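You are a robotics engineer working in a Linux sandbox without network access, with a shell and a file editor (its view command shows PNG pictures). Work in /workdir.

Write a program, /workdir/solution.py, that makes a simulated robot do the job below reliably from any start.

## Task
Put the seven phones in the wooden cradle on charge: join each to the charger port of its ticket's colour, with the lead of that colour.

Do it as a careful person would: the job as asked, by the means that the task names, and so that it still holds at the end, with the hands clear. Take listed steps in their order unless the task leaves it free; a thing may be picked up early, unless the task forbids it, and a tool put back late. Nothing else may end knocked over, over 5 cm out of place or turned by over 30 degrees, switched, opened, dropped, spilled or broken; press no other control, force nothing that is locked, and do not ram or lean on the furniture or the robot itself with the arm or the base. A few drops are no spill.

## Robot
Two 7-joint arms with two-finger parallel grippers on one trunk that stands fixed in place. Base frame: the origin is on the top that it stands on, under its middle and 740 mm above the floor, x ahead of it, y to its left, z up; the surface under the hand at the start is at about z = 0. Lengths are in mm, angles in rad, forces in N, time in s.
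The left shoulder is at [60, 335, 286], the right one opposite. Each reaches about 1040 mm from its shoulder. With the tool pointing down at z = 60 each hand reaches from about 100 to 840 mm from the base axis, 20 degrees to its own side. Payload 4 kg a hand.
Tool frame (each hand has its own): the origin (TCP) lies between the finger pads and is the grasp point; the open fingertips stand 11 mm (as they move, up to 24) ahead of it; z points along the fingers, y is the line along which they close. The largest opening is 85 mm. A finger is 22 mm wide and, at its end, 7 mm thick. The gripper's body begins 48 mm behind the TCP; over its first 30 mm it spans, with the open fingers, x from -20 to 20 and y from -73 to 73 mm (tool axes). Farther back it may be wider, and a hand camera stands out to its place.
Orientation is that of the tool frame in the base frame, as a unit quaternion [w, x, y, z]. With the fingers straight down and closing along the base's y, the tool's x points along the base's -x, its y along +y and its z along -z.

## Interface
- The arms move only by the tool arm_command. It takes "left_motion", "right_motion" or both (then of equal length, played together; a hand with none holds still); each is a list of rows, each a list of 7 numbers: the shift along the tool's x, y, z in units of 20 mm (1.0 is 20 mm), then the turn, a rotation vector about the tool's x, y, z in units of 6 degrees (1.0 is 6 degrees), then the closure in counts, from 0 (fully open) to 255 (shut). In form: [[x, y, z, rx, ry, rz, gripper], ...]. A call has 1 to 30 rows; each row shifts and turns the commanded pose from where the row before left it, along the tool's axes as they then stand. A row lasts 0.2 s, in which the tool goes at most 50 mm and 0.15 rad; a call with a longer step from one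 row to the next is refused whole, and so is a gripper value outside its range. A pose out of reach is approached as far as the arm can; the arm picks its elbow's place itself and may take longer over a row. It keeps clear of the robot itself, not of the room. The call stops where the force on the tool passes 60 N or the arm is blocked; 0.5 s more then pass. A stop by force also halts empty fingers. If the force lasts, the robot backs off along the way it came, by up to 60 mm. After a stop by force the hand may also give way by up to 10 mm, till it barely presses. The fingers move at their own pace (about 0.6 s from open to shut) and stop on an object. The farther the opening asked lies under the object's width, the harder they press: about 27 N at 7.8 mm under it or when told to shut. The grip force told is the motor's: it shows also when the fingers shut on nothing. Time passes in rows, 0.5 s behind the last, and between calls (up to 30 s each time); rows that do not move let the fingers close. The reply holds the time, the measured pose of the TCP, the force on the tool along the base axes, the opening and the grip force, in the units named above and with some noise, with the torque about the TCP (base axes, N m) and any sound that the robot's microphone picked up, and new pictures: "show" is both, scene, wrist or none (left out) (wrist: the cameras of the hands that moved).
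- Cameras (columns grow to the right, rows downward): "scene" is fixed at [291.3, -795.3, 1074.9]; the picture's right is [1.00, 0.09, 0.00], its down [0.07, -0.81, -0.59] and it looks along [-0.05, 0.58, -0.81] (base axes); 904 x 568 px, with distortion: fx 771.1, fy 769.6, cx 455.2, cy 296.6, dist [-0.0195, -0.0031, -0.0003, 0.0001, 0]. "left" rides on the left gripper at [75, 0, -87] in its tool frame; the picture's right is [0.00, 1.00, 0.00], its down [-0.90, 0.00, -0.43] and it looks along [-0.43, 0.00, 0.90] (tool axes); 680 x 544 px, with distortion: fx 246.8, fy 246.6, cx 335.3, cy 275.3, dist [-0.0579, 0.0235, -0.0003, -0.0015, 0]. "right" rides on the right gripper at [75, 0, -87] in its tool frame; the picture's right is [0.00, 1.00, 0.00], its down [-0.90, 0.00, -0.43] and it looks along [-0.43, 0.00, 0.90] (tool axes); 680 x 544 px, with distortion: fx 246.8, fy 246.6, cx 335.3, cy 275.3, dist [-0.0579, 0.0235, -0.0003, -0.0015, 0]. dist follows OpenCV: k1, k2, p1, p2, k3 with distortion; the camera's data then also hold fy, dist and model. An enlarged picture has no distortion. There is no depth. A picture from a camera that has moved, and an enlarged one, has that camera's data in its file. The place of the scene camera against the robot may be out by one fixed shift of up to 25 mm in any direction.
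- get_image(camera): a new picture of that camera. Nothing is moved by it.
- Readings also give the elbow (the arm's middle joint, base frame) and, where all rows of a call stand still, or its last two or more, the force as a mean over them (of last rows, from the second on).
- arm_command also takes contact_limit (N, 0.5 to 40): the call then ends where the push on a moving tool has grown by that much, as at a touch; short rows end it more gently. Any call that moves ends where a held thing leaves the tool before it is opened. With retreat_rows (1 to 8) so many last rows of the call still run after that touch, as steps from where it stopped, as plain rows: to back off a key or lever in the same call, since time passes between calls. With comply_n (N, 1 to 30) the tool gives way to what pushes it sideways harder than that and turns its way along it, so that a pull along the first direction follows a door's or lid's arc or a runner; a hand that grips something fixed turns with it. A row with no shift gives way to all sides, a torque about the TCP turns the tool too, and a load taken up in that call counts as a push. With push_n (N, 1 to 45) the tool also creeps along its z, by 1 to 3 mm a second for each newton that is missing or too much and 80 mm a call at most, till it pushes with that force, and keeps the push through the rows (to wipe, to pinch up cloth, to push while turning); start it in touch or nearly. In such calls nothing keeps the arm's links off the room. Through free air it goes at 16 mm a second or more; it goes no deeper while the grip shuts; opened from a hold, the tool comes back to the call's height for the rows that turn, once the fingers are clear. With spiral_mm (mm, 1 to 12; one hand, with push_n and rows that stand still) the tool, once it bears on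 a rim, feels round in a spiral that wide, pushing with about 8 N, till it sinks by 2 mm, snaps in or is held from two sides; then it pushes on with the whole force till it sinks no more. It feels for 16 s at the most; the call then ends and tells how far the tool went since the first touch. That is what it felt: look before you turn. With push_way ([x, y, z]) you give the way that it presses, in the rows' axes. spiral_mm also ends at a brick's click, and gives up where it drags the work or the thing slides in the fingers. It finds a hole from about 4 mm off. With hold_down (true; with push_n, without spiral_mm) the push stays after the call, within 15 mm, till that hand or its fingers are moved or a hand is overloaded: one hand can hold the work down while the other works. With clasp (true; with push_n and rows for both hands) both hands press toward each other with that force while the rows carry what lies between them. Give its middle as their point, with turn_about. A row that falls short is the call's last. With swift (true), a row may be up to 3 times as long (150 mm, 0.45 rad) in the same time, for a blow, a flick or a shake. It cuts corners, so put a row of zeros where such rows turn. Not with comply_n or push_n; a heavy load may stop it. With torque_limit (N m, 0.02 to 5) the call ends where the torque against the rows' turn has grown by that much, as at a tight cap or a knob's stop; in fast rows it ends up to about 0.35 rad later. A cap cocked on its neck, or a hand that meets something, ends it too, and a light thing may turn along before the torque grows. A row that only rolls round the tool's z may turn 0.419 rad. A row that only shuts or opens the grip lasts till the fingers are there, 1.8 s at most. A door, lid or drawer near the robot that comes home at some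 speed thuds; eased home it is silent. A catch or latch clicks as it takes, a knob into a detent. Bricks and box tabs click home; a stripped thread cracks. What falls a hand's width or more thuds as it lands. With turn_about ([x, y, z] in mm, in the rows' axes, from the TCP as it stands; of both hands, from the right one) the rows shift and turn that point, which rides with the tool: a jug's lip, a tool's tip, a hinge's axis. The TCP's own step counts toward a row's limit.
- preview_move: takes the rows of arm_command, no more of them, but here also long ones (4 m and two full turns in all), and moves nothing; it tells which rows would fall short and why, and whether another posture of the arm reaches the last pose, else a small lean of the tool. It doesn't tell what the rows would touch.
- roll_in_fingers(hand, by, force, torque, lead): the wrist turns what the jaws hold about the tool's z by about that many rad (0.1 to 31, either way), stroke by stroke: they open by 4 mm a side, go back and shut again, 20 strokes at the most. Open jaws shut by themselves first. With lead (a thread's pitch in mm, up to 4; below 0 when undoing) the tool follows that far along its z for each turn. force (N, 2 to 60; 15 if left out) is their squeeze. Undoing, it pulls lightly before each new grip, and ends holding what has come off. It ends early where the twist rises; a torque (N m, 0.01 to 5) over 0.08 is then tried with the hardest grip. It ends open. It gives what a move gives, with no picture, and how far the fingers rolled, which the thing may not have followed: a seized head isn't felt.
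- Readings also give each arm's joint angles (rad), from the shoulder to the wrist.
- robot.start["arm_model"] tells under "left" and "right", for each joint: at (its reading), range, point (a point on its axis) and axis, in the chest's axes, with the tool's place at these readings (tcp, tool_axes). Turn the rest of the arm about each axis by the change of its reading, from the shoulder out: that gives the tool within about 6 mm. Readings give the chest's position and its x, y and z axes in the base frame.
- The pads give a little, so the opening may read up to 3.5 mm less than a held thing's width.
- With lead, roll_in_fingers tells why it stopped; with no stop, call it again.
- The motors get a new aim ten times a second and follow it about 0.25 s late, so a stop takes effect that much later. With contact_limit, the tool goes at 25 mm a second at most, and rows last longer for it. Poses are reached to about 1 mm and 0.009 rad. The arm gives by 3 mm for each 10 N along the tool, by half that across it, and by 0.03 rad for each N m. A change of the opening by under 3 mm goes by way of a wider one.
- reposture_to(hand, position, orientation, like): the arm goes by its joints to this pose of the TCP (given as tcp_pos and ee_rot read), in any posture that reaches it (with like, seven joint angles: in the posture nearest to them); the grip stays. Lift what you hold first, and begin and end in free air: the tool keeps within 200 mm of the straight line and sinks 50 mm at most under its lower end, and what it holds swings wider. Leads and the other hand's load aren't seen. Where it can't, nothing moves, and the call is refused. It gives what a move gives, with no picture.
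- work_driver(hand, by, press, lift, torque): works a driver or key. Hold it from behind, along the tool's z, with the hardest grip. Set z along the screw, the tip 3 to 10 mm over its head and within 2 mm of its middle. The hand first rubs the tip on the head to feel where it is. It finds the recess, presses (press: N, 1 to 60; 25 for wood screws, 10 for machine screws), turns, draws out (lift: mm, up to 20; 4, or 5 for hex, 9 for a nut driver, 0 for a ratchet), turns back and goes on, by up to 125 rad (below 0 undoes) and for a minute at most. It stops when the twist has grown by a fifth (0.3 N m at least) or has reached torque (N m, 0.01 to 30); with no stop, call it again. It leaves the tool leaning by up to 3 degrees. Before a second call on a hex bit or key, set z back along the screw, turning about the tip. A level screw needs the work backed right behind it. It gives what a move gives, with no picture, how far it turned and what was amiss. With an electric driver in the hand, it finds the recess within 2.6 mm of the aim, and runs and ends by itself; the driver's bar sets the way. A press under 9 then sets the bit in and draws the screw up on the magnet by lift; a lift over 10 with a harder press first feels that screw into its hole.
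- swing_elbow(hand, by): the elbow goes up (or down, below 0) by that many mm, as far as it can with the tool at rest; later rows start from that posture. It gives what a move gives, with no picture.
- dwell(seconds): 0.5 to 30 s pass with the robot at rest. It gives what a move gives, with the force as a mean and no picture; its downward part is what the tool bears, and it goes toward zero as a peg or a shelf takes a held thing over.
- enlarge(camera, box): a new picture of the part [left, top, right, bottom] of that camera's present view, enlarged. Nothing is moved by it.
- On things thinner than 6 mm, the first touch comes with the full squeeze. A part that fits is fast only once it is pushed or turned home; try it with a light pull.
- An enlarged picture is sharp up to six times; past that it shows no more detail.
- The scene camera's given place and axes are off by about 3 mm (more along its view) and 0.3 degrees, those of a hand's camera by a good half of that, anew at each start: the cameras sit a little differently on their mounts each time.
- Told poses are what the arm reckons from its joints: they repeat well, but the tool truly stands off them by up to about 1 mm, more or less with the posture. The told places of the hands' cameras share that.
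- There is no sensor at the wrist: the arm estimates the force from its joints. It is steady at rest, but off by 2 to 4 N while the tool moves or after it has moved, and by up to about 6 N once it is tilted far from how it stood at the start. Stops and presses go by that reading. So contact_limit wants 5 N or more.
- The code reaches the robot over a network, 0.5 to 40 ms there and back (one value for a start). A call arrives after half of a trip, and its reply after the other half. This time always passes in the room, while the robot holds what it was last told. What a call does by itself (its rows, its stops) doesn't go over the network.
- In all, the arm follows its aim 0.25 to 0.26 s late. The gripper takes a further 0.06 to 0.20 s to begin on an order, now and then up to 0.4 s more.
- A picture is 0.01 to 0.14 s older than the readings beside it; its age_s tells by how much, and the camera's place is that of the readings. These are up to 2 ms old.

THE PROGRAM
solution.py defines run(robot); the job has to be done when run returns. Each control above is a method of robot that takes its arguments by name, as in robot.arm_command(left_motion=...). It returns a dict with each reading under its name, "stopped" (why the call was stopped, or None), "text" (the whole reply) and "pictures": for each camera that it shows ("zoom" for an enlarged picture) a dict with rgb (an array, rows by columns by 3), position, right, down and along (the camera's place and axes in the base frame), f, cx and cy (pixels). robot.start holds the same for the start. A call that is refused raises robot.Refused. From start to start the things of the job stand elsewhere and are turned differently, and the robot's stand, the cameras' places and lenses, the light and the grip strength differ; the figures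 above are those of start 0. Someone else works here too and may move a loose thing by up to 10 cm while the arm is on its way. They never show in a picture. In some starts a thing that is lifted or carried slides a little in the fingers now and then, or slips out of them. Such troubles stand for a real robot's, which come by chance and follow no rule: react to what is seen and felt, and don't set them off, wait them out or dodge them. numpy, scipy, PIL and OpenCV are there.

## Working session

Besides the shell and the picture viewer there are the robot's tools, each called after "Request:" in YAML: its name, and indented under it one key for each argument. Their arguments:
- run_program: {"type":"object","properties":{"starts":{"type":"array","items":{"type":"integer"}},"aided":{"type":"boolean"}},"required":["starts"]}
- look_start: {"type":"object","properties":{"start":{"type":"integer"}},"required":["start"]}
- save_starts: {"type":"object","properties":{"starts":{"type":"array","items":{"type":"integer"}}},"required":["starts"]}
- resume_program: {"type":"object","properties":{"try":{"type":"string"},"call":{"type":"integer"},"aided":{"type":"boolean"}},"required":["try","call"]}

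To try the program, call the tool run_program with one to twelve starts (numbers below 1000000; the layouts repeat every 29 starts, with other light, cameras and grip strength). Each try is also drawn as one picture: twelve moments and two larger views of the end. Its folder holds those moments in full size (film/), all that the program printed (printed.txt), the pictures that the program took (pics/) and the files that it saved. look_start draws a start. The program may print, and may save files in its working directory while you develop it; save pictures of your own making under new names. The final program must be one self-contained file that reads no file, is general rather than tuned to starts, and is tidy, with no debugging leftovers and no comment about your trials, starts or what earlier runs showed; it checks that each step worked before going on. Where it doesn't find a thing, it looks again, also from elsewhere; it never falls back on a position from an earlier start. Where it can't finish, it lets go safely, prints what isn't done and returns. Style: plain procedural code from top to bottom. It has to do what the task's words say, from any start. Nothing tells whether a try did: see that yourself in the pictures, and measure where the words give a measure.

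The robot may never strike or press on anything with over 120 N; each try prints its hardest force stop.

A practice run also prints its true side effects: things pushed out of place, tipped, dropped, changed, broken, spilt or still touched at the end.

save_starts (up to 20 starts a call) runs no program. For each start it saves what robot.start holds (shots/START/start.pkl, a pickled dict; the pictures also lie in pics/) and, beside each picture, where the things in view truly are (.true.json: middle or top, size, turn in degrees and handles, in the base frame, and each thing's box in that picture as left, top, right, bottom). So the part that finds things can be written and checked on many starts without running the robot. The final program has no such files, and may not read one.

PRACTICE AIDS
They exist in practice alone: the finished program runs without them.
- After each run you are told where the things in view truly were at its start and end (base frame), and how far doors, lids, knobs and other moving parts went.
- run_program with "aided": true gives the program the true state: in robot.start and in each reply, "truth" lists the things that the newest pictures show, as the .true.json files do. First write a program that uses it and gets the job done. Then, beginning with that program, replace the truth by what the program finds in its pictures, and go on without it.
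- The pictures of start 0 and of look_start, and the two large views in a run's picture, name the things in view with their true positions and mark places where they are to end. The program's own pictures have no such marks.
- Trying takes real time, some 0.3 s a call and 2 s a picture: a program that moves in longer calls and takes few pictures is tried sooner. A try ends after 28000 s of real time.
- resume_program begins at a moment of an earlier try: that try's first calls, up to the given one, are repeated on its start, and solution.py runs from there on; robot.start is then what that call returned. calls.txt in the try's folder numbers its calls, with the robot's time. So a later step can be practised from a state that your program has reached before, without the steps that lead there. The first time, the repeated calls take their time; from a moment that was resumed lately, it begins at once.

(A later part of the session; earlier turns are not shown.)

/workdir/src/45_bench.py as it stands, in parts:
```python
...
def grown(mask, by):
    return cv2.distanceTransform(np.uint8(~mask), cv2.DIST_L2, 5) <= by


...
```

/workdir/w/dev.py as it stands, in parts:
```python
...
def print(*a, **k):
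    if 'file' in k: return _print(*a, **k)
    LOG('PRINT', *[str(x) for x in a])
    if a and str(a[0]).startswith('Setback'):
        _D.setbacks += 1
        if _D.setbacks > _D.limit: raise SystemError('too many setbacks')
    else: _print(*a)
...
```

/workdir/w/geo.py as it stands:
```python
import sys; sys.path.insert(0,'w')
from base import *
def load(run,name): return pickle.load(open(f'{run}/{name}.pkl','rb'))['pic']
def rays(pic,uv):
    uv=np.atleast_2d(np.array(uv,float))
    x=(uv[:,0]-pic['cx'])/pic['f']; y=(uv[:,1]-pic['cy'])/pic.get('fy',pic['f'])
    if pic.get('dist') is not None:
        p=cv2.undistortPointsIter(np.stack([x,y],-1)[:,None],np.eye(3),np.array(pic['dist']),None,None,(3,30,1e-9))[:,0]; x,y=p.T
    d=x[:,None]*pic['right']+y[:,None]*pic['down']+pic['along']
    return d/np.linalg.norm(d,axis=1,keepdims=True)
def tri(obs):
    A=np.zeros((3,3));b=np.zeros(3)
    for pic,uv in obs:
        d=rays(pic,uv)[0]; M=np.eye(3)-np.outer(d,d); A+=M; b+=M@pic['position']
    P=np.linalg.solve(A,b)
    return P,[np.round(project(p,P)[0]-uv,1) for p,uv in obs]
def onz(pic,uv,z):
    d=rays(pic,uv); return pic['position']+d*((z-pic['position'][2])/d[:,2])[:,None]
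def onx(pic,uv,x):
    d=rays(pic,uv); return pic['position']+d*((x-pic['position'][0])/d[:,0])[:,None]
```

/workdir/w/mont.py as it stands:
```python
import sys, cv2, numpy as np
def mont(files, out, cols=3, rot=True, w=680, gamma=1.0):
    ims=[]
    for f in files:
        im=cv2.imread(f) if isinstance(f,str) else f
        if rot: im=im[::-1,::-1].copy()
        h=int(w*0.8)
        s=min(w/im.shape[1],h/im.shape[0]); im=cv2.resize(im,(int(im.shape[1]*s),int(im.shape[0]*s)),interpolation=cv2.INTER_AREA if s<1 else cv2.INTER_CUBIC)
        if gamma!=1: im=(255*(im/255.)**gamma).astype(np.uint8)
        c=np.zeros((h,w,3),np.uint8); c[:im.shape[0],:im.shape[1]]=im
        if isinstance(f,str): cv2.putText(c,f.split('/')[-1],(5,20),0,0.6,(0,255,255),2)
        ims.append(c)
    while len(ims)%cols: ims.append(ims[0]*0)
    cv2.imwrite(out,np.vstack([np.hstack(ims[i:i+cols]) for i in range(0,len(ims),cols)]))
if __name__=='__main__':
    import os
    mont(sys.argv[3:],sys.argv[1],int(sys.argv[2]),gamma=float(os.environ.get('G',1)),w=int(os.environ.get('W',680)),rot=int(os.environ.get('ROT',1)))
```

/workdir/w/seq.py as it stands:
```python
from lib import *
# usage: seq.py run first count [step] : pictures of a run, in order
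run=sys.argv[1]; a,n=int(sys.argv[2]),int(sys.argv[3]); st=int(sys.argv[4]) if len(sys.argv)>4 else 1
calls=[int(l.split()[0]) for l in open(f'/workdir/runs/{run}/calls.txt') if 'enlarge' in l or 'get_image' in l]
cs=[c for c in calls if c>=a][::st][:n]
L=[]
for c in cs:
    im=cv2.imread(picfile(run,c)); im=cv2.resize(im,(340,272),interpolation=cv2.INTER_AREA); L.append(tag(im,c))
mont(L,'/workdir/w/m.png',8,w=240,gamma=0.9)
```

View /workdir/w/m.png

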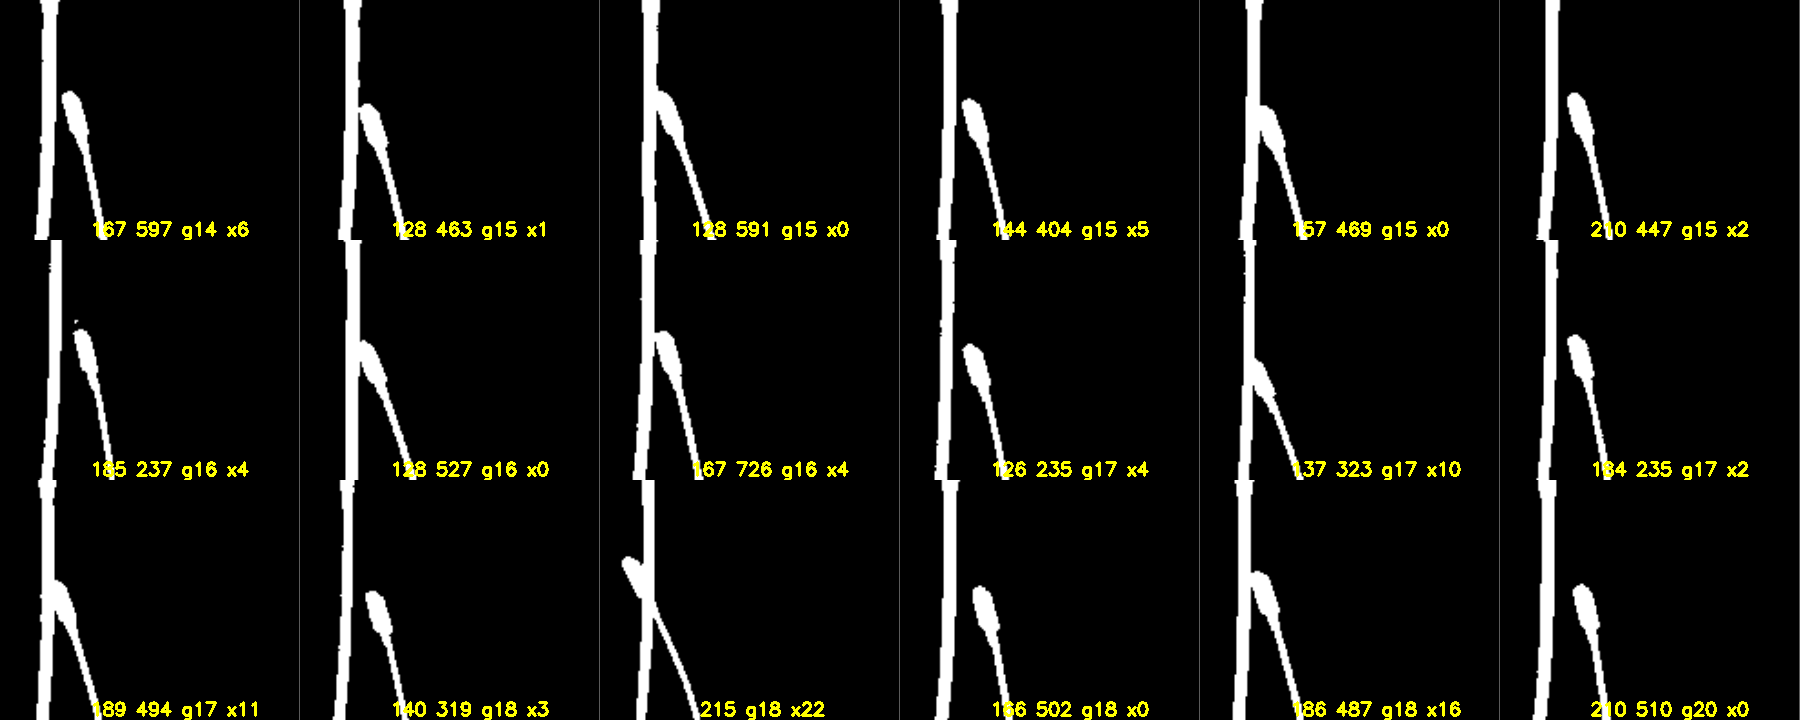

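```bash
cd /workdir; cat > w/t_land4.py <<'E'
from lib import *
import re
D=[(r,n,ok,np.unpackbits(m)[:132*165].reshape(132,165)>0) for r,n,ok,m in pickle.load(open('/workdir/w/land.pkl','rb'))]
res=[]
for r,n,ok,m in D:
    mask=grown(m,1.5); starts=mask[:,1:]>mask[:,:-1]; strands=starts.sum(1); beside=(strands>1)&mask[:,:120].any(1)
    good=beside.sum()>20 and not beside[-3:].all()
    rows=np.flatnonzero(beside)[-8:]
    g=np.median([np.ptp(np.flatnonzero(starts[i])) for i in rows]) if len(rows) else -1
    ev=[];seen=False;col=None
    for l in open(f'/workdir/runs/{r}/log.txt'):
        k=int(l.split()[0][1:])
        if k<n:
            if '>start_lead' in l: col=l.split()[-1]
            continue
        if '>work_on' in l and col not in l or 'END' in l: break
        if '>finish_lead' in l: ev.append('F')
        elif '>start_lead' in l: ev.append('S')
        elif '>unplug' in l: ev.append('U')
        elif 'PRINT' in l: ev.append('!')
        elif 'picked w' in l and float(l.split()[-1])<10: ev.append('p')
    res.append((g,good,ok,r[:3]+'_'+r[9:],n,col,''.join(ev),((strands>1)&~mask[:,:120].any(1)).sum()))
res.sort(key=lambda t:(t[1],t[0]))
for t in res:
    if not t[1] or t[0]<23 or t[6] not in ('F',): print(*t)
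E
python3 w/t_land4.py
```

```text
-1 False False 026_124 436 orange SpSF 0
-1 False False 026_127 551 green SpSSpSSpSSpSF!FpU!U 0
-1 False False 026_127 615 green SpSSpSSpSF!FpU!U 44
-1 False False 026_127 679 green SpSSpSF!FpU!U 55
-1 False False 026_127 743 green SpSF!FpU!U 70
-1 False False 029_127 609 green F!FpFp 0
-1 False False 031_137 206 blue SpSF 0
-1 False False 032_151 172 yellow SpSSpSF 38
-1 False False 032_151 240 yellow SpSF 47
-1 False False 032_156 672 green SpSSpSF 0
-1 False False 032_156 748 green SpSF 48
-1 False False 041_185 517 green SpSSpSF 0
-1 False False 041_185 593 green SpSF 69
52.5 False False 032_166 189 blue SpSF 0
53.0 False False 035_167 570 orange SpS!UF 0
14.5 True True 032_167 597 orange F 6
15.0 True False 026_128 463 orange SpSSpSSF 1
15.0 True False 026_128 591 orange SF 0
15.0 True True 032_144 404 purple F 5
15.0 True True 032_157 469 orange F 0
15.0 True True 041_210 447 purple F 2
15.5 True True 041_185 237 white F 4
16.0 True False 026_128 527 orange SpSSF 0
16.0 True True 035_167 726 green FF!U!F 4
17.0 True True 026_126 235 white F 4
17.0 True True 031_137 323 white F 10
17.0 True True 041_184 235 white F 2
17.0 True True 041_189 494 green FU! 11
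18.0 True True 031_140 319 white F 3
18.5 True True 032_166 502 orange F 0
18.5 True True 041_186 487 orange F 16
19.5 True True 041_210 510 orange F 0
20.0 True True 026_129 441 orange F 0
20.0 True True 026_131 236 white F 3
20.0 True True 031_143 237 white F 0
20.0 True True 032_171 309 white F 0
20.0 True True 041_190 241 white F 1
20.5 True True 026_129 242 white F 0
21.5 True True 026_122 298 white F 0
21.5 True True 026_126 368 red F 0
21.5 True True 026_128 238 white F 0
21.5 True True 032_153 234 white F 0
21.5 True True 041_187 242 white F 0
21.5 True True 041_192 365 white F 0
22.0 True True 031_141 268 white F 0
22.5 True True 031_134 236 white F 0
22.5 True True 032_148 235 white F 0
22.5 True True 032_157 238 white F 0
28.5 True True 031_136 434 orange FF 0
28.5 True True 041_194 486 orange F!F!F 0
31.0 True True 034_167 647 orange !U!SF 0
38.0 True True 033_167 470 purple SF 0
40.5 True True 034_167 758 green F!U!FFU! 0
43.0 True True 026_110 520 orange F!F!F 0
44.5 True True 035_167 642 orange !UF 0
45.0 True True 041_192 289 blue FF 0
50.0 True True 032_157 526 green F!F 0
60.5 True True 048_200 126 yellow  0
80.0 True True 029_127 617 green F!FpFp 0
97.0 True True 041_193 441 orange FF 0
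105.5 True True 041_210 235 white SF 0
121.5 True True 032_167 404 purple F!F!F!F!USF 0
```

```bash
cd /workdir; cmp solution.py w/final_049.py && echo same; df -h /workdir | tail -1
```

```text
same
/dev/vda        252G   12G   70G  15% /
```

Request:
run_program:
  starts: [215,218,219,220,221,223,224,226,227,228,230,231]
  aided: false

```text
start 215: the program ran to its end; ended at 1114 s after 651 calls; force stops 0; side effects: none; picture: runs/050_start215/film.png
truly, at the start (base frame, mm): blue charging lead middle [202.0, 148.0, 2.0]; blue wide plug middle [296.0, 121.0, 4.0], turned -118.0 degrees; blue narrow plug middle [277.0, 86.0, 4.0], turned -118.0 degrees; yellow charging lead middle [276.0, 301.0, 2.0]; yellow wide plug middle [371.0, 325.0, 4.0], turned -88.0 degrees; yellow narrow plug middle [371.0, 285.0, 4.0], turned -88.0 degrees; red charging lead middle [275.0, 154.0, 5.0]; red wide plug middle [371.0, 156.0, 4.0], turned -97.0 degrees; red narrow plug middle [365.0, 116.0, 4.0], turned -97.0 degrees; white charging lead middle [204.0, -55.0, 2.0]; white wide plug middle [296.0, -22.0, 4.0], turned -82.0 degrees; white narrow plug middle [300.0, -62.0, 4.0], turned -82.0 degrees; green charging lead middle [276.0, -90.0, 2.0]; green wide plug middle [371.0, -61.0, 4.0], turned -92.0 degrees; green narrow plug middle [368.0, -101.0, 4.0], turned -92.0 degrees; purple charging lead middle [277.0, 6.0, 2.0]
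truly, at the end (base frame, mm): blue charging lead middle [345.0, 208.0, 51.0]; blue wide plug middle [388.0, 130.0, 26.0], turned -90.0 degrees; blue narrow plug middle [457.0, 258.0, 73.0], turned -90.0 degrees; yellow charging lead middle [351.0, 153.0, 29.0]; yellow wide plug middle [389.0, 180.0, 26.0], turned -90.0 degrees; yellow narrow plug middle [458.0, 182.0, 73.0], turned -90.0 degrees; red charging lead middle [342.0, 87.0, 58.0]; red wide plug middle [389.0, 30.0, 26.0], turned -90.0 degrees; red narrow plug middle [458.0, 106.0, 73.0], turned -90.0 degrees; white charging lead middle [345.0, 43.0, 28.0]; white wide plug middle [388.0, 80.0, 26.0], turned -90.0 degrees; white narrow plug middle [457.0, 30.0, 73.0], turned -90.0 degrees; green charging lead middle [343.0, -79.0, 65.0]; green wide plug middle [389.0, -120.0, 26.0], turned -90.0 degrees; green narrow plug middle [458.0, -46.0, 73.0], turned -90.0 degrees; purple charging lead middle [341.0, -87.0, 32.0]

start 218: the program ran to its end; ended at 1269 s after 740 calls; force stops 0; side effects: none; picture: runs/050_start218/film.png
truly, at the start (base frame, mm): blue charging lead middle [282.0, 97.0, 2.0]; blue wide plug middle [377.0, 74.0, 4.0], turned -115.0 degrees; blue narrow plug middle [359.0, 39.0, 4.0], turned -115.0 degrees; yellow charging lead middle [183.0, 216.0, 2.0]; yellow wide plug middle [280.0, 225.0, 4.0], turned -97.0 degrees; yellow narrow plug middle [274.0, 185.0, 4.0], turned -97.0 degrees; red charging lead middle [277.0, 150.0, 4.0]; red wide plug middle [358.0, 209.0, 4.0], turned -74.0 degrees; red narrow plug middle [368.0, 170.0, 4.0], turned -74.0 degrees; white charging lead middle [197.0, -116.0, 2.0]; white wide plug middle [284.0,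 -72.0, 4.0], turned -75.0 degrees; white narrow plug middle [293.0, -111.0, 4.0], turned -75.0 degrees; green charging lead middle [269.0, -164.0, 2.0]; green wide plug middle [361.0, -131.0, 4.0], turned -82.0 degrees; green narrow plug middle [365.0, -170.0, 4.0], turned -82.0 degrees; purple charging lead middle [252.0, -26.0, 2.0]
truly, at the end (base frame, mm): blue charging lead middle [345.0, 158.0, 50.0]; blue wide plug middle [389.0, 80.0, 26.0], turned -90.0 degrees; blue narrow plug middle [457.0, 208.0, 73.0], turned -90.0 degrees; yellow charging lead middle [351.0, 103.0, 29.0]; yellow wide plug middle [389.0, 130.0, 26.0], turned -90.0 degrees; yellow narrow plug middle [457.0, 131.0, 73.0], turned -90.0 degrees; red charging lead middle [343.0, 25.0, 61.0]; red wide plug middle [389.0, -20.0, 26.0], turned -90.0 degrees; red narrow plug middle [457.0, 56.0, 73.0], turned -90.0 degrees; white charging lead middle [344.0, -6.0, 28.0]; white wide plug middle [388.0, 30.0, 26.0], turned -90.0 degrees; white narrow plug middle [457.0, -20.0, 73.0], turned -90.0 degrees; green charging lead middle [342.0, -119.0, 60.0]; green wide plug middle [389.0, -170.0, 26.0], turned -90.0 degrees; green narrow plug middle [458.0, -96.0, 73.0], turned -90.0 degrees; purple charging lead middle [341.0, -133.0, 30.0]

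start 219: the program ran to its end; ended at 947 s after 576 calls; force stops 0; side effects: none; picture: runs/050_start219/film.png
truly, at the start (base frame, mm): blue charging lead middle [177.0, 158.0, 3.0]; blue wide plug middle [272.0, 178.0, 5.0], turned -91.0 degrees; blue narrow plug middle [272.0, 136.0, 4.0], turned -91.0 degrees; yellow charging lead middle [234.0, 336.0, 2.0]; yellow wide plug middle [321.0, 381.0, 4.0], turned -75.0 degrees; yellow narrow plug middle [330.0, 342.0, 4.0], turned -75.0 degrees; red charging lead middle [240.0, 208.0, 2.0]; red wide plug middle [308.0, 278.0, 4.0], turned -56.0 degrees; red narrow plug middle [329.0, 244.0, 4.0], turned -56.0 degrees; white charging lead middle [196.0, -8.0, 2.0]; white wide plug middle [288.0, 27.0, 4.0], turned -78.0 degrees; white narrow plug middle [290.0, -12.0, 4.0], turned -80.0 degrees; green charging lead middle [181.0, -89.0, 2.0]; green wide plug middle [269.0, -59.0, 4.0], turned -81.0 degrees; green narrow plug middle [280.0, -96.0, 4.0], turned -87.0 degrees; purple charging lead middle [200.0, 80.0, 2.0]
truly, at the end (base frame, mm): blue charging lead middle [294.0, 258.0, 49.0]; blue wide plug middle [339.0, 180.0, 26.0], turned -90.0 degrees; blue narrow plug middle [407.0, 308.0, 73.0], turned -90.0 degrees; yellow charging lead middle [301.0, 203.0, 29.0]; yellow wide plug middle [339.0, 230.0, 26.0], turned -90.0 degrees; yellow narrow plug middle [408.0, 231.0, 73.0], turned -90.0 degrees; red charging lead middle [293.0, 135.0, 58.0]; red wide plug middle [339.0, 80.0, 26.0], turned -90.0 degrees; red narrow plug middle [407.0, 156.0, 73.0], turned -90.0 degrees; white charging lead middle [295.0, 94.0, 28.0]; white wide plug middle [339.0, 130.0, 26.0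], turned -90.0 degrees; white narrow plug middle [408.0, 81.0, 73.0], turned -91.0 degrees; green charging lead middle [292.0, -21.0, 62.0]; green wide plug middle [339.0, -70.0, 26.0], turned -90.0 degrees; green narrow plug middle [407.0, 4.0, 73.0], turned -90.0 degrees; purple charging lead middle [290.0, -32.0, 33.0]

start 220: the program ran to its end; ended at 995 s after 601 calls; force stops 0; side effects: none; picture: runs/050_start220/film.png
truly, at the start (base frame, mm): blue charging lead middle [265.0, 9.0, 2.0]; blue wide plug middle [362.0, 22.0, 4.0], turned -94.0 degrees; blue narrow plug middle [358.0, -18.0, 4.0], turned -94.0 degrees; yellow charging lead middle [279.0, 153.0, 2.0]; yellow wide plug middle [361.0, 195.0, 4.0], turned -64.0 degrees; yellow narrow plug middle [378.0, 158.0, 4.0], turned -64.0 degrees; red charging lead middle [198.0, 112.0, 2.0]; red wide plug middle [296.0, 108.0, 4.0], turned -104.0 degrees; red narrow plug middle [285.0, 69.0, 4.0], turned -104.0 degrees; white charging lead middle [270.0, -165.0, 2.0]; white wide plug middle [360.0, -125.0, 4.0], turned -78.0 degrees; white narrow plug middle [367.0, -165.0, 4.0], turned -78.0 degrees; green charging lead middle [182.0, -233.0, 2.0]; green wide plug middle [275.0, -203.0, 4.0], turned -84.0 degrees; green narrow plug middle [277.0, -243.0, 4.0], turned -84.0 degrees; purple charging lead middle [250.0, -70.0, 2.0]
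truly, at the end (base frame, mm): blue charging lead middle [344.0, 108.0, 49.0]; blue wide plug middle [389.0, 30.0, 26.0], turned -90.0 degrees; blue narrow plug middle [457.0, 158.0, 73.0], turned -90.0 degrees; yellow charging lead middle [335.0, 81.0, 61.0]; yellow wide plug middle [388.0, 80.0, 26.0], turned -90.0 degrees; yellow narrow plug middle [457.0, 82.0, 73.0], turned -90.0 degrees; red charging lead middle [343.0, -16.0, 58.0]; red wide plug middle [389.0, -70.0, 26.0], turned -90.0 degrees; red narrow plug middle [458.0, 6.0, 73.0], turned -90.0 degrees; white charging lead middle [345.0, -57.0, 28.0]; white wide plug middle [388.0, -20.0, 26.0], turned -90.0 degrees; white narrow plug middle [457.0, -70.0, 73.0], turned -91.0 degrees; green charging lead middle [342.0, -169.0, 60.0]; green wide plug middle [389.0, -220.0, 26.0], turned -90.0 degrees; green narrow plug middle [457.0, -147.0, 73.0], turned -90.0 degrees; purple charging lead middle [341.0, -183.0, 30.0]

start 221: the program ran to its end; ended at 928 s after 564 calls; force stops 0; side effects: none; picture: runs/050_start221/film.png
truly, at the start (base frame, mm): blue charging lead middle [277.0, 107.0, 2.0]; blue wide plug middle [374.0, 121.0, 4.0], turned -93.0 degrees; blue narrow plug middle [370.0, 81.0, 4.0], turned -93.0 degrees; yellow charging lead middle [241.0, 283.0, 5.0]; yellow wide plug middle [333.0, 318.0, 4.0], turned -81.0 degrees; yellow narrow plug middle [337.0, 266.0, 9.0], turned -87.0 degrees; red charging lead middle [261.0, 232.0, 2.0]; red wide plug middle [357.0, 228.0, 4.0], turned -105.0 degrees; red narrow plug middle [349.0, 189.0, 4.0], turned -105.0 degrees; white charging lead middle [271.0, -44.0, 2.0]; white wide plug middle [368.0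, -30.0, 4.0], turned -94.0 degrees; white narrow plug middle [364.0, -70.0, 4.0], turned -94.0 degrees; green charging lead middle [185.0, -72.0, 2.0]; green wide plug middle [279.0, -100.0, 4.0], turned -119.0 degrees; green narrow plug middle [259.0, -134.0, 4.0], turned -119.0 degrees; purple charging lead middle [205.0, 46.0, 2.0]
truly, at the end (base frame, mm): blue charging lead middle [345.0, 208.0, 50.0]; blue wide plug middle [389.0, 130.0, 26.0], turned -90.0 degrees; blue narrow plug middle [457.0, 258.0, 73.0], turned -90.0 degrees; yellow charging lead middle [351.0, 153.0, 29.0]; yellow wide plug middle [388.0, 180.0, 26.0], turned -90.0 degrees; yellow narrow plug middle [457.0, 182.0, 73.0], turned -90.0 degrees; red charging lead middle [343.0, 85.0, 58.0]; red wide plug middle [388.0, 30.0, 26.0], turned -90.0 degrees; red narrow plug middle [457.0, 105.0, 73.0], turned -90.0 degrees; white charging lead middle [350.0, 39.0, 29.0]; white wide plug middle [388.0, 80.0, 26.0], turned -90.0 degrees; white narrow plug middle [457.0, 29.0, 74.0], turned -90.0 degrees; green charging lead middle [342.0, -72.0, 63.0]; green wide plug middle [389.0, -120.0, 26.0], turned -90.0 degrees; green narrow plug middle [457.0, -47.0, 73.0], turned -90.0 degrees; purple charging lead middle [341.0, -83.0, 31.0]

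start 223: the program ran to its end; ended at 1021 s after 610 calls; force stops 0; side effects: none; picture: runs/050_start223/film.png
truly, at the start (base frame, mm): blue charging lead middle [159.0, -7.0, 2.0]; blue wide plug middle [251.0, 25.0, 4.0], turned -83.0 degrees; blue narrow plug middle [255.0, -15.0, 4.0], turned -83.0 degrees; yellow charging lead middle [214.0, 188.0, 2.0]; yellow wide plug middle [312.0, 183.0, 4.0], turned -105.0 degrees; yellow narrow plug middle [300.0, 145.0, 4.0], turned -105.0 degrees; red charging lead middle [234.0, 55.0, 2.0]; red wide plug middle [326.0, 87.0, 4.0], turned -83.0 degrees; red narrow plug middle [330.0, 47.0, 4.0], turned -83.0 degrees; white charging lead middle [203.0, -158.0, 2.0]; white wide plug middle [295.0, -123.0, 4.0], turned -81.0 degrees; white narrow plug middle [299.0, -163.0, 4.0], turned -81.0 degrees; green charging lead middle [216.0, -253.0, 2.0]; green wide plug middle [301.0, -204.0, 4.0], turned -72.0 degrees; green narrow plug middle [312.0, -243.0, 4.0], turned -72.0 degrees; purple charging lead middle [215.0, -45.0, 2.0]
truly, at the end (base frame, mm): blue charging lead middle [295.0, 107.0, 50.0]; blue wide plug middle [339.0, 30.0, 26.0], turned -90.0 degrees; blue narrow plug middle [407.0, 158.0, 73.0], turned -89.0 degrees; yellow charging lead middle [301.0, 53.0, 29.0]; yellow wide plug middle [338.0, 80.0, 26.0], turned -90.0 degrees; yellow narrow plug middle [407.0, 82.0, 73.0], turned -90.0 degrees; red charging lead middle [293.0, -14.0, 57.0]; red wide plug middle [339.0, -70.0, 26.0], turned -90.0 degrees; red narrow plug middle [407.0, 7.0, 73.0], turned -90.0 degrees; white charging lead middle [300.0, -60.0, 28.0]; white wide plug middle [339.0, -20.0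, 26.0], turned -90.0 degrees; white narrow plug middle [407.0, -71.0, 74.0], turned -90.0 degrees; green charging lead middle [293.0, -166.0, 57.0]; green wide plug middle [339.0, -220.0, 26.0], turned -90.0 degrees; green narrow plug middle [407.0, -146.0, 73.0], turned -90.0 degrees; purple charging lead middle [299.0, -195.0, 27.0]

start 224: the program ran to its end; ended at 1198 s after 728 calls; force stops 0; side effects: none; picture: runs/050_start224/film.png
truly, at the start (base frame, mm): blue charging lead middle [248.0, 156.0, 3.0]; blue wide plug middle [346.0, 176.0, 4.0], turned -89.0 degrees; blue narrow plug middle [340.0, 136.0, 4.0], turned -90.0 degrees; yellow charging lead middle [204.0, 360.0, 2.0]; yellow wide plug middle [299.0, 336.0, 4.0], turned -116.0 degrees; yellow narrow plug middle [280.0, 301.0, 4.0], turned -116.0 degrees; red charging lead middle [224.0, 261.0, 2.0]; red wide plug middle [321.0, 253.0, 4.0], turned -107.0 degrees; red narrow plug middle [308.0, 215.0, 4.0], turned -107.0 degrees; white charging lead middle [254.0, -14.0, 2.0]; white wide plug middle [345.0, 21.0, 4.0], turned -80.0 degrees; white narrow plug middle [350.0, -18.0, 4.0], turned -80.0 degrees; green charging lead middle [206.0, -71.0, 2.0]; green wide plug middle [302.0, -53.0, 4.0], turned -91.0 degrees; green narrow plug middle [300.0, -93.0, 4.0], turned -91.0 degrees; purple charging lead middle [240.0, 104.0, 4.0]
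truly, at the end (base frame, mm): blue charging lead middle [340.0, 261.0, 42.0]; blue wide plug middle [389.0, 180.0, 26.0], turned 90.0 degrees; blue narrow plug middle [457.0, 307.0, 73.0], turned 92.0 degrees; yellow charging lead middle [346.0, 208.0, 30.0]; yellow wide plug middle [389.0, 230.0, 26.0], turned -90.0 degrees; yellow narrow plug middle [457.0, 232.0, 73.0], turned -89.0 degrees; red charging lead middle [343.0, 135.0, 58.0]; red wide plug middle [389.0, 80.0, 26.0], turned -90.0 degrees; red narrow plug middle [457.0, 156.0, 73.0], turned -90.0 degrees; white charging lead middle [345.0, 93.0, 28.0]; white wide plug middle [389.0, 130.0, 26.0], turned -90.0 degrees; white narrow plug middle [457.0, 80.0, 73.0], turned -90.0 degrees; green charging lead middle [341.0, -27.0, 63.0]; green wide plug middle [388.0, -70.0, 25.0], turned -90.0 degrees; green narrow plug middle [457.0, 4.0, 73.0], turned -90.0 degrees; purple charging lead middle [341.0, -31.0, 30.0]
Setback: the grip on the blue lead missed
Setback: the grip on the blue lead missed
Setback: the grip on the blue lead missed
Setback: no plug of the yellow lead was found that can be gripped
Setback: the grip on the blue lead missed
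Setback: the grip on the blue lead missed
Setback: the grip on the blue lead missed
Setback: the grip on the blue lead missed
Setback: the grip on the blue lead missed
Setback: the grip on the blue lead missed
Setback: stopped in row 12 (right hand): the held thing left the tool; the commanded pose is now the measured one

start 226: the program ran to its end; ended at 996 s after 595 calls; force stops 0; side effects: none; picture: runs/050_start226/film.png
truly, at the start (base frame, mm): blue charging lead middle [242.0, 125.0, 2.0]; blue wide plug middle [340.0, 127.0, 4.0], turned -101.0 degrees; blue narrow plug middle [332.0, 88.0, 4.0], turned -101.0 degrees; yellow charging lead middle [234.0, 266.0, 2.0]; yellow wide plug middle [329.0, 289.0, 4.0], turned -88.0 degrees; yellow narrow plug middle [329.0, 249.0, 4.0], turned -88.0 degrees; red charging lead middle [281.0, 184.0, 2.0]; red wide plug middle [375.0, 208.0, 4.0], turned -88.0 degrees; red narrow plug middle [376.0, 168.0, 4.0], turned -88.0 degrees; white charging lead middle [193.0, 8.0, 2.0]; white wide plug middle [289.0, 25.0, 4.0], turned -91.0 degrees; white narrow plug middle [287.0, -15.0, 4.0], turned -91.0 degrees; green charging lead middle [258.0, -88.0, 2.0]; green wide plug middle [348.0, -50.0, 4.0], turned -78.0 degrees; green narrow plug middle [355.0, -89.0, 4.0], turned -78.0 degrees; purple charging lead middle [264.0, 42.0, 3.0]
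truly, at the end (base frame, mm): blue charging lead middle [345.0, 208.0, 50.0]; blue wide plug middle [388.0, 130.0, 26.0], turned -90.0 degrees; blue narrow plug middle [457.0, 258.0, 73.0], turned -90.0 degrees; yellow charging lead middle [351.0, 153.0, 29.0]; yellow wide plug middle [388.0, 180.0, 26.0], turned -90.0 degrees; yellow narrow plug middle [457.0, 182.0, 73.0], turned -90.0 degrees; red charging lead middle [343.0, 85.0, 58.0]; red wide plug middle [388.0, 30.0, 26.0], turned -90.0 degrees; red narrow plug middle [457.0, 106.0, 73.0], turned -90.0 degrees; white charging lead middle [345.0, 43.0, 28.0]; white wide plug middle [388.0, 80.0, 26.0], turned -90.0 degrees; white narrow plug middle [457.0, 30.0, 73.0], turned -90.0 degrees; green charging lead middle [342.0, -70.0, 61.0]; green wide plug middle [389.0, -120.0, 26.0], turned -90.0 degrees; green narrow plug middle [457.0, -46.0, 73.0], turned -90.0 degrees; purple charging lead middle [339.0, -79.0, 32.0]

start 227: the program ran to its end; ended at 1027 s after 620 calls; force stops 0; side effects: none; picture: runs/050_start227/film.png
truly, at the start (base frame, mm): blue charging lead middle [241.0, 101.0, 2.0]; blue wide plug middle [335.0, 126.0, 4.0], turned -88.0 degrees; blue narrow plug middle [336.0, 86.0, 4.0], turned -88.0 degrees; yellow charging lead middle [319.0, 331.0, 2.0]; yellow wide plug middle [415.0, 314.0, 4.0], turned -112.0 degrees; yellow narrow plug middle [399.0, 277.0, 4.0], turned -112.0 degrees; red charging lead middle [272.0, 224.0, 2.0]; red wide plug middle [370.0, 224.0, 4.0], turned -102.0 degrees; red narrow plug middle [360.0, 185.0, 4.0], turned -102.0 degrees; white charging lead middle [248.0, -67.0, 3.0]; white wide plug middle [340.0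, -27.0, 4.0], turned -79.0 degrees; white narrow plug middle [342.0, -67.0, 4.0], turned -79.0 degrees; green charging lead middle [240.0, -118.0, 3.0]; green wide plug middle [332.0, -106.0, 5.0], turned -96.0 degrees; green narrow plug middle [338.0, -144.0, 4.0], turned -96.0 degrees; purple charging lead middle [226.0, 23.0, 2.0]
truly, at the end (base frame, mm): blue charging lead middle [344.0, 208.0, 49.0]; blue wide plug middle [389.0, 130.0, 26.0], turned -90.0 degrees; blue narrow plug middle [457.0, 258.0, 73.0], turned -90.0 degrees; yellow charging lead middle [351.0, 153.0, 29.0]; yellow wide plug middle [389.0, 180.0, 26.0], turned -90.0 degrees; yellow narrow plug middle [458.0, 182.0, 73.0], turned -90.0 degrees; red charging lead middle [343.0, 84.0, 58.0]; red wide plug middle [389.0, 30.0, 26.0], turned -90.0 degrees; red narrow plug middle [457.0, 105.0, 73.0], turned -90.0 degrees; white charging lead middle [345.0, 43.0, 28.0]; white wide plug middle [389.0, 80.0, 26.0], turned -90.0 degrees; white narrow plug middle [458.0, 30.0, 73.0], turned -90.0 degrees; green charging lead middle [342.0, -68.0, 59.0]; green wide plug middle [389.0, -120.0, 26.0], turned -90.0 degrees; green narrow plug middle [457.0, -46.0, 73.0], turned -90.0 degrees; purple charging lead middle [342.0, -83.0, 30.0]

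start 228: the program ran to its end; ended at 1020 s after 620 calls; force stops 0; side effects: none; picture: runs/050_start228/film.png
truly, at the start (base frame, mm): blue charging lead middle [220.0, 123.0, 2.0]; blue wide plug middle [318.0, 129.0, 4.0], turned -98.0 degrees; blue narrow plug middle [311.0, 90.0, 4.0], turned -98.0 degrees; yellow charging lead middle [207.0, 243.0, 3.0]; yellow wide plug middle [279.0, 308.0, 4.0], turned -58.0 degrees; yellow narrow plug middle [293.0, 285.0, 4.0], turned -53.0 degrees; red charging lead middle [231.0, 189.0, 3.0]; red wide plug middle [328.0, 208.0, 4.0], turned -89.0 degrees; red narrow plug middle [325.0, 170.0, 4.0], turned -90.0 degrees; white charging lead middle [200.0, -46.0, 2.0]; white wide plug middle [296.0, -26.0, 4.0], turned -90.0 degrees; white narrow plug middle [294.0, -66.0, 4.0], turned -90.0 degrees; green charging lead middle [196.0, -109.0, 2.0]; green wide plug middle [293.0, -97.0, 4.0], turned -95.0 degrees; green narrow plug middle [288.0, -137.0, 4.0], turned -95.0 degrees; purple charging lead middle [222.0, 52.0, 2.0]
truly, at the end (base frame, mm): blue charging lead middle [293.0, 208.0, 52.0]; blue wide plug middle [338.0, 130.0, 26.0], turned -90.0 degrees; blue narrow plug middle [407.0, 258.0, 73.0], turned -90.0 degrees; yellow charging lead middle [296.0, 211.0, 59.0]; yellow wide plug middle [338.0, 180.0, 26.0], turned 90.0 degrees; yellow narrow plug middle [407.0, 182.0, 73.0], turned 90.0 degrees; red charging lead middle [292.0, 85.0, 57.0]; red wide plug middle [338.0, 30.0, 26.0], turned -90.0 degrees; red narrow plug middle [407.0, 106.0, 73.0], turned -90.0 degrees; white charging lead middle [301.0, 39.0, 28.0]; white wide plug middle [338.0, 80.0, 26.0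], turned -90.0 degrees; white narrow plug middle [407.0, 29.0, 74.0], turned -90.0 degrees; green charging lead middle [292.0, -68.0, 60.0]; green wide plug middle [339.0, -120.0, 26.0], turned -90.0 degrees; green narrow plug middle [407.0, -46.0, 73.0], turned -90.0 degrees; purple charging lead middle [291.0, -83.0, 30.0]
Setback: the grip on the yellow lead missed

start 230: the program ran to its end; ended at 934 s after 567 calls; force stops 0; side effects: none; picture: runs/050_start230/film.png
truly, at the start (base frame, mm): blue charging lead middle [241.0, 103.0, 2.0]; blue wide plug middle [336.0, 126.0, 4.0], turned -88.0 degrees; blue narrow plug middle [336.0, 86.0, 4.0], turned -88.0 degrees; yellow charging lead middle [200.0, 318.0, 2.0]; yellow wide plug middle [295.0, 296.0, 4.0], turned -115.0 degrees; yellow narrow plug middle [277.0, 260.0, 4.0], turned -115.0 degrees; red charging lead middle [244.0, 229.0, 2.0]; red wide plug middle [340.0, 253.0, 4.0], turned -97.0 degrees; red narrow plug middle [334.0, 213.0, 4.0], turned -97.0 degrees; white charging lead middle [258.0, -60.0, 2.0]; white wide plug middle [349.0, -25.0, 4.0], turned -81.0 degrees; white narrow plug middle [354.0, -64.0, 4.0], turned -81.0 degrees; green charging lead middle [239.0, -123.0, 2.0]; green wide plug middle [334.0, -101.0, 4.0], turned -89.0 degrees; green narrow plug middle [333.0, -141.0, 4.0], turned -89.0 degrees; purple charging lead middle [238.0, 37.0, 2.0]
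truly, at the end (base frame, mm): blue charging lead middle [345.0, 208.0, 52.0]; blue wide plug middle [388.0, 130.0, 26.0], turned -90.0 degrees; blue narrow plug middle [458.0, 258.0, 73.0], turned -90.0 degrees; yellow charging lead middle [351.0, 153.0, 29.0]; yellow wide plug middle [388.0, 180.0, 26.0], turned -90.0 degrees; yellow narrow plug middle [458.0, 181.0, 73.0], turned -90.0 degrees; red charging lead middle [345.0, 70.0, 61.0]; red wide plug middle [389.0, 30.0, 26.0], turned -90.0 degrees; red narrow plug middle [457.0, 105.0, 73.0], turned -90.0 degrees; white charging lead middle [350.0, 39.0, 28.0]; white wide plug middle [389.0, 80.0, 26.0], turned -90.0 degrees; white narrow plug middle [457.0, 29.0, 74.0], turned -90.0 degrees; green charging lead middle [342.0, -69.0, 61.0]; green wide plug middle [388.0, -120.0, 26.0], turned -90.0 degrees; green narrow plug middle [457.0, -46.0, 73.0], turned -90.0 degrees; purple charging lead middle [341.0, -83.0, 31.0]

start 231: the program ran to its end; ended at 927 s after 566 calls; force stops 0; side effects: none; picture: runs/050_start231/film.png
truly, at the start (base frame, mm): blue charging lead middle [212.0, 131.0, 3.0]; blue wide plug middle [308.0, 128.0, 5.0], turned -104.0 degrees; blue narrow plug middle [300.0, 90.0, 4.0], turned -105.0 degrees; yellow charging lead middle [327.0, 257.0, 2.0]; yellow wide plug middle [419.0, 291.0, 4.0], turned -81.0 degrees; yellow narrow plug middle [423.0, 251.0, 4.0], turned -81.0 degrees; red charging lead middle [273.0, 173.0, 2.0]; red wide plug middle [357.0, 223.0, 4.0], turned -71.0 degrees; red narrow plug middle [369.0, 185.0, 4.0], turned -71.0 degrees; white charging lead middle [247.0, -39.0, 2.0]; white wide plug middle [344.0,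 -21.0, 4.0], turned -91.0 degrees; white narrow plug middle [341.0, -61.0, 4.0], turned -91.0 degrees; green charging lead middle [221.0, -103.0, 2.0]; green wide plug middle [319.0, -96.0, 4.0], turned -97.0 degrees; green narrow plug middle [312.0, -135.0, 4.0], turned -97.0 degrees; purple charging lead middle [271.0, 25.0, 2.0]
truly, at the end (base frame, mm): blue charging lead middle [345.0, 208.0, 50.0]; blue wide plug middle [388.0, 130.0, 26.0], turned -90.0 degrees; blue narrow plug middle [457.0, 258.0, 73.0], turned -90.0 degrees; yellow charging lead middle [351.0, 153.0, 29.0]; yellow wide plug middle [388.0, 180.0, 26.0], turned -90.0 degrees; yellow narrow plug middle [457.0, 182.0, 73.0], turned -90.0 degrees; red charging lead middle [341.0, 83.0, 58.0]; red wide plug middle [389.0, 30.0, 26.0], turned -90.0 degrees; red narrow plug middle [458.0, 106.0, 73.0], turned -90.0 degrees; white charging lead middle [345.0, 43.0, 28.0]; white wide plug middle [388.0, 80.0, 26.0], turned -90.0 degrees; white narrow plug middle [457.0, 31.0, 73.0], turned -91.0 degrees; green charging lead middle [342.0, -72.0, 63.0]; green wide plug middle [389.0, -120.0, 26.0], turned -90.0 degrees; green narrow plug middle [458.0, -46.0, 73.0], turned -90.0 degrees; purple charging lead middle [341.0, -83.0, 30.0]
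```

```bash
cd /workdir; python3 w/endf.py 050 215 218 219 220; cp w/m.png w/m1.png; python3 w/endf.py 050 221 223 224 226; cp w/m.png w/m2.png;  python3 w/endf.py 050 227 228 230 231; cp w/m.png w/m3.png; python3 w/seq.py 050_start224 20 72
```

```text
050_start215 pictures used 14 | 0 not done
050_start218 pictures used 14 | 0 not done
050_start219 pictures used 14 | 0 not done
050_start220 pictures used 14 | 0 not done
050_start221 pictures used 14 | 0 not done
050_start223 pictures used 14 | 0 not done
050_start224 pictures used 14 | 0 not done
050_start226 pictures used 14 | 0 not done
050_start227 pictures used 14 | 0 not done
050_start228 pictures used 14 | 0 not done
050_start230 pictures used 14 | 0 not done
050_start231 pictures used 14 | 0 not done
```

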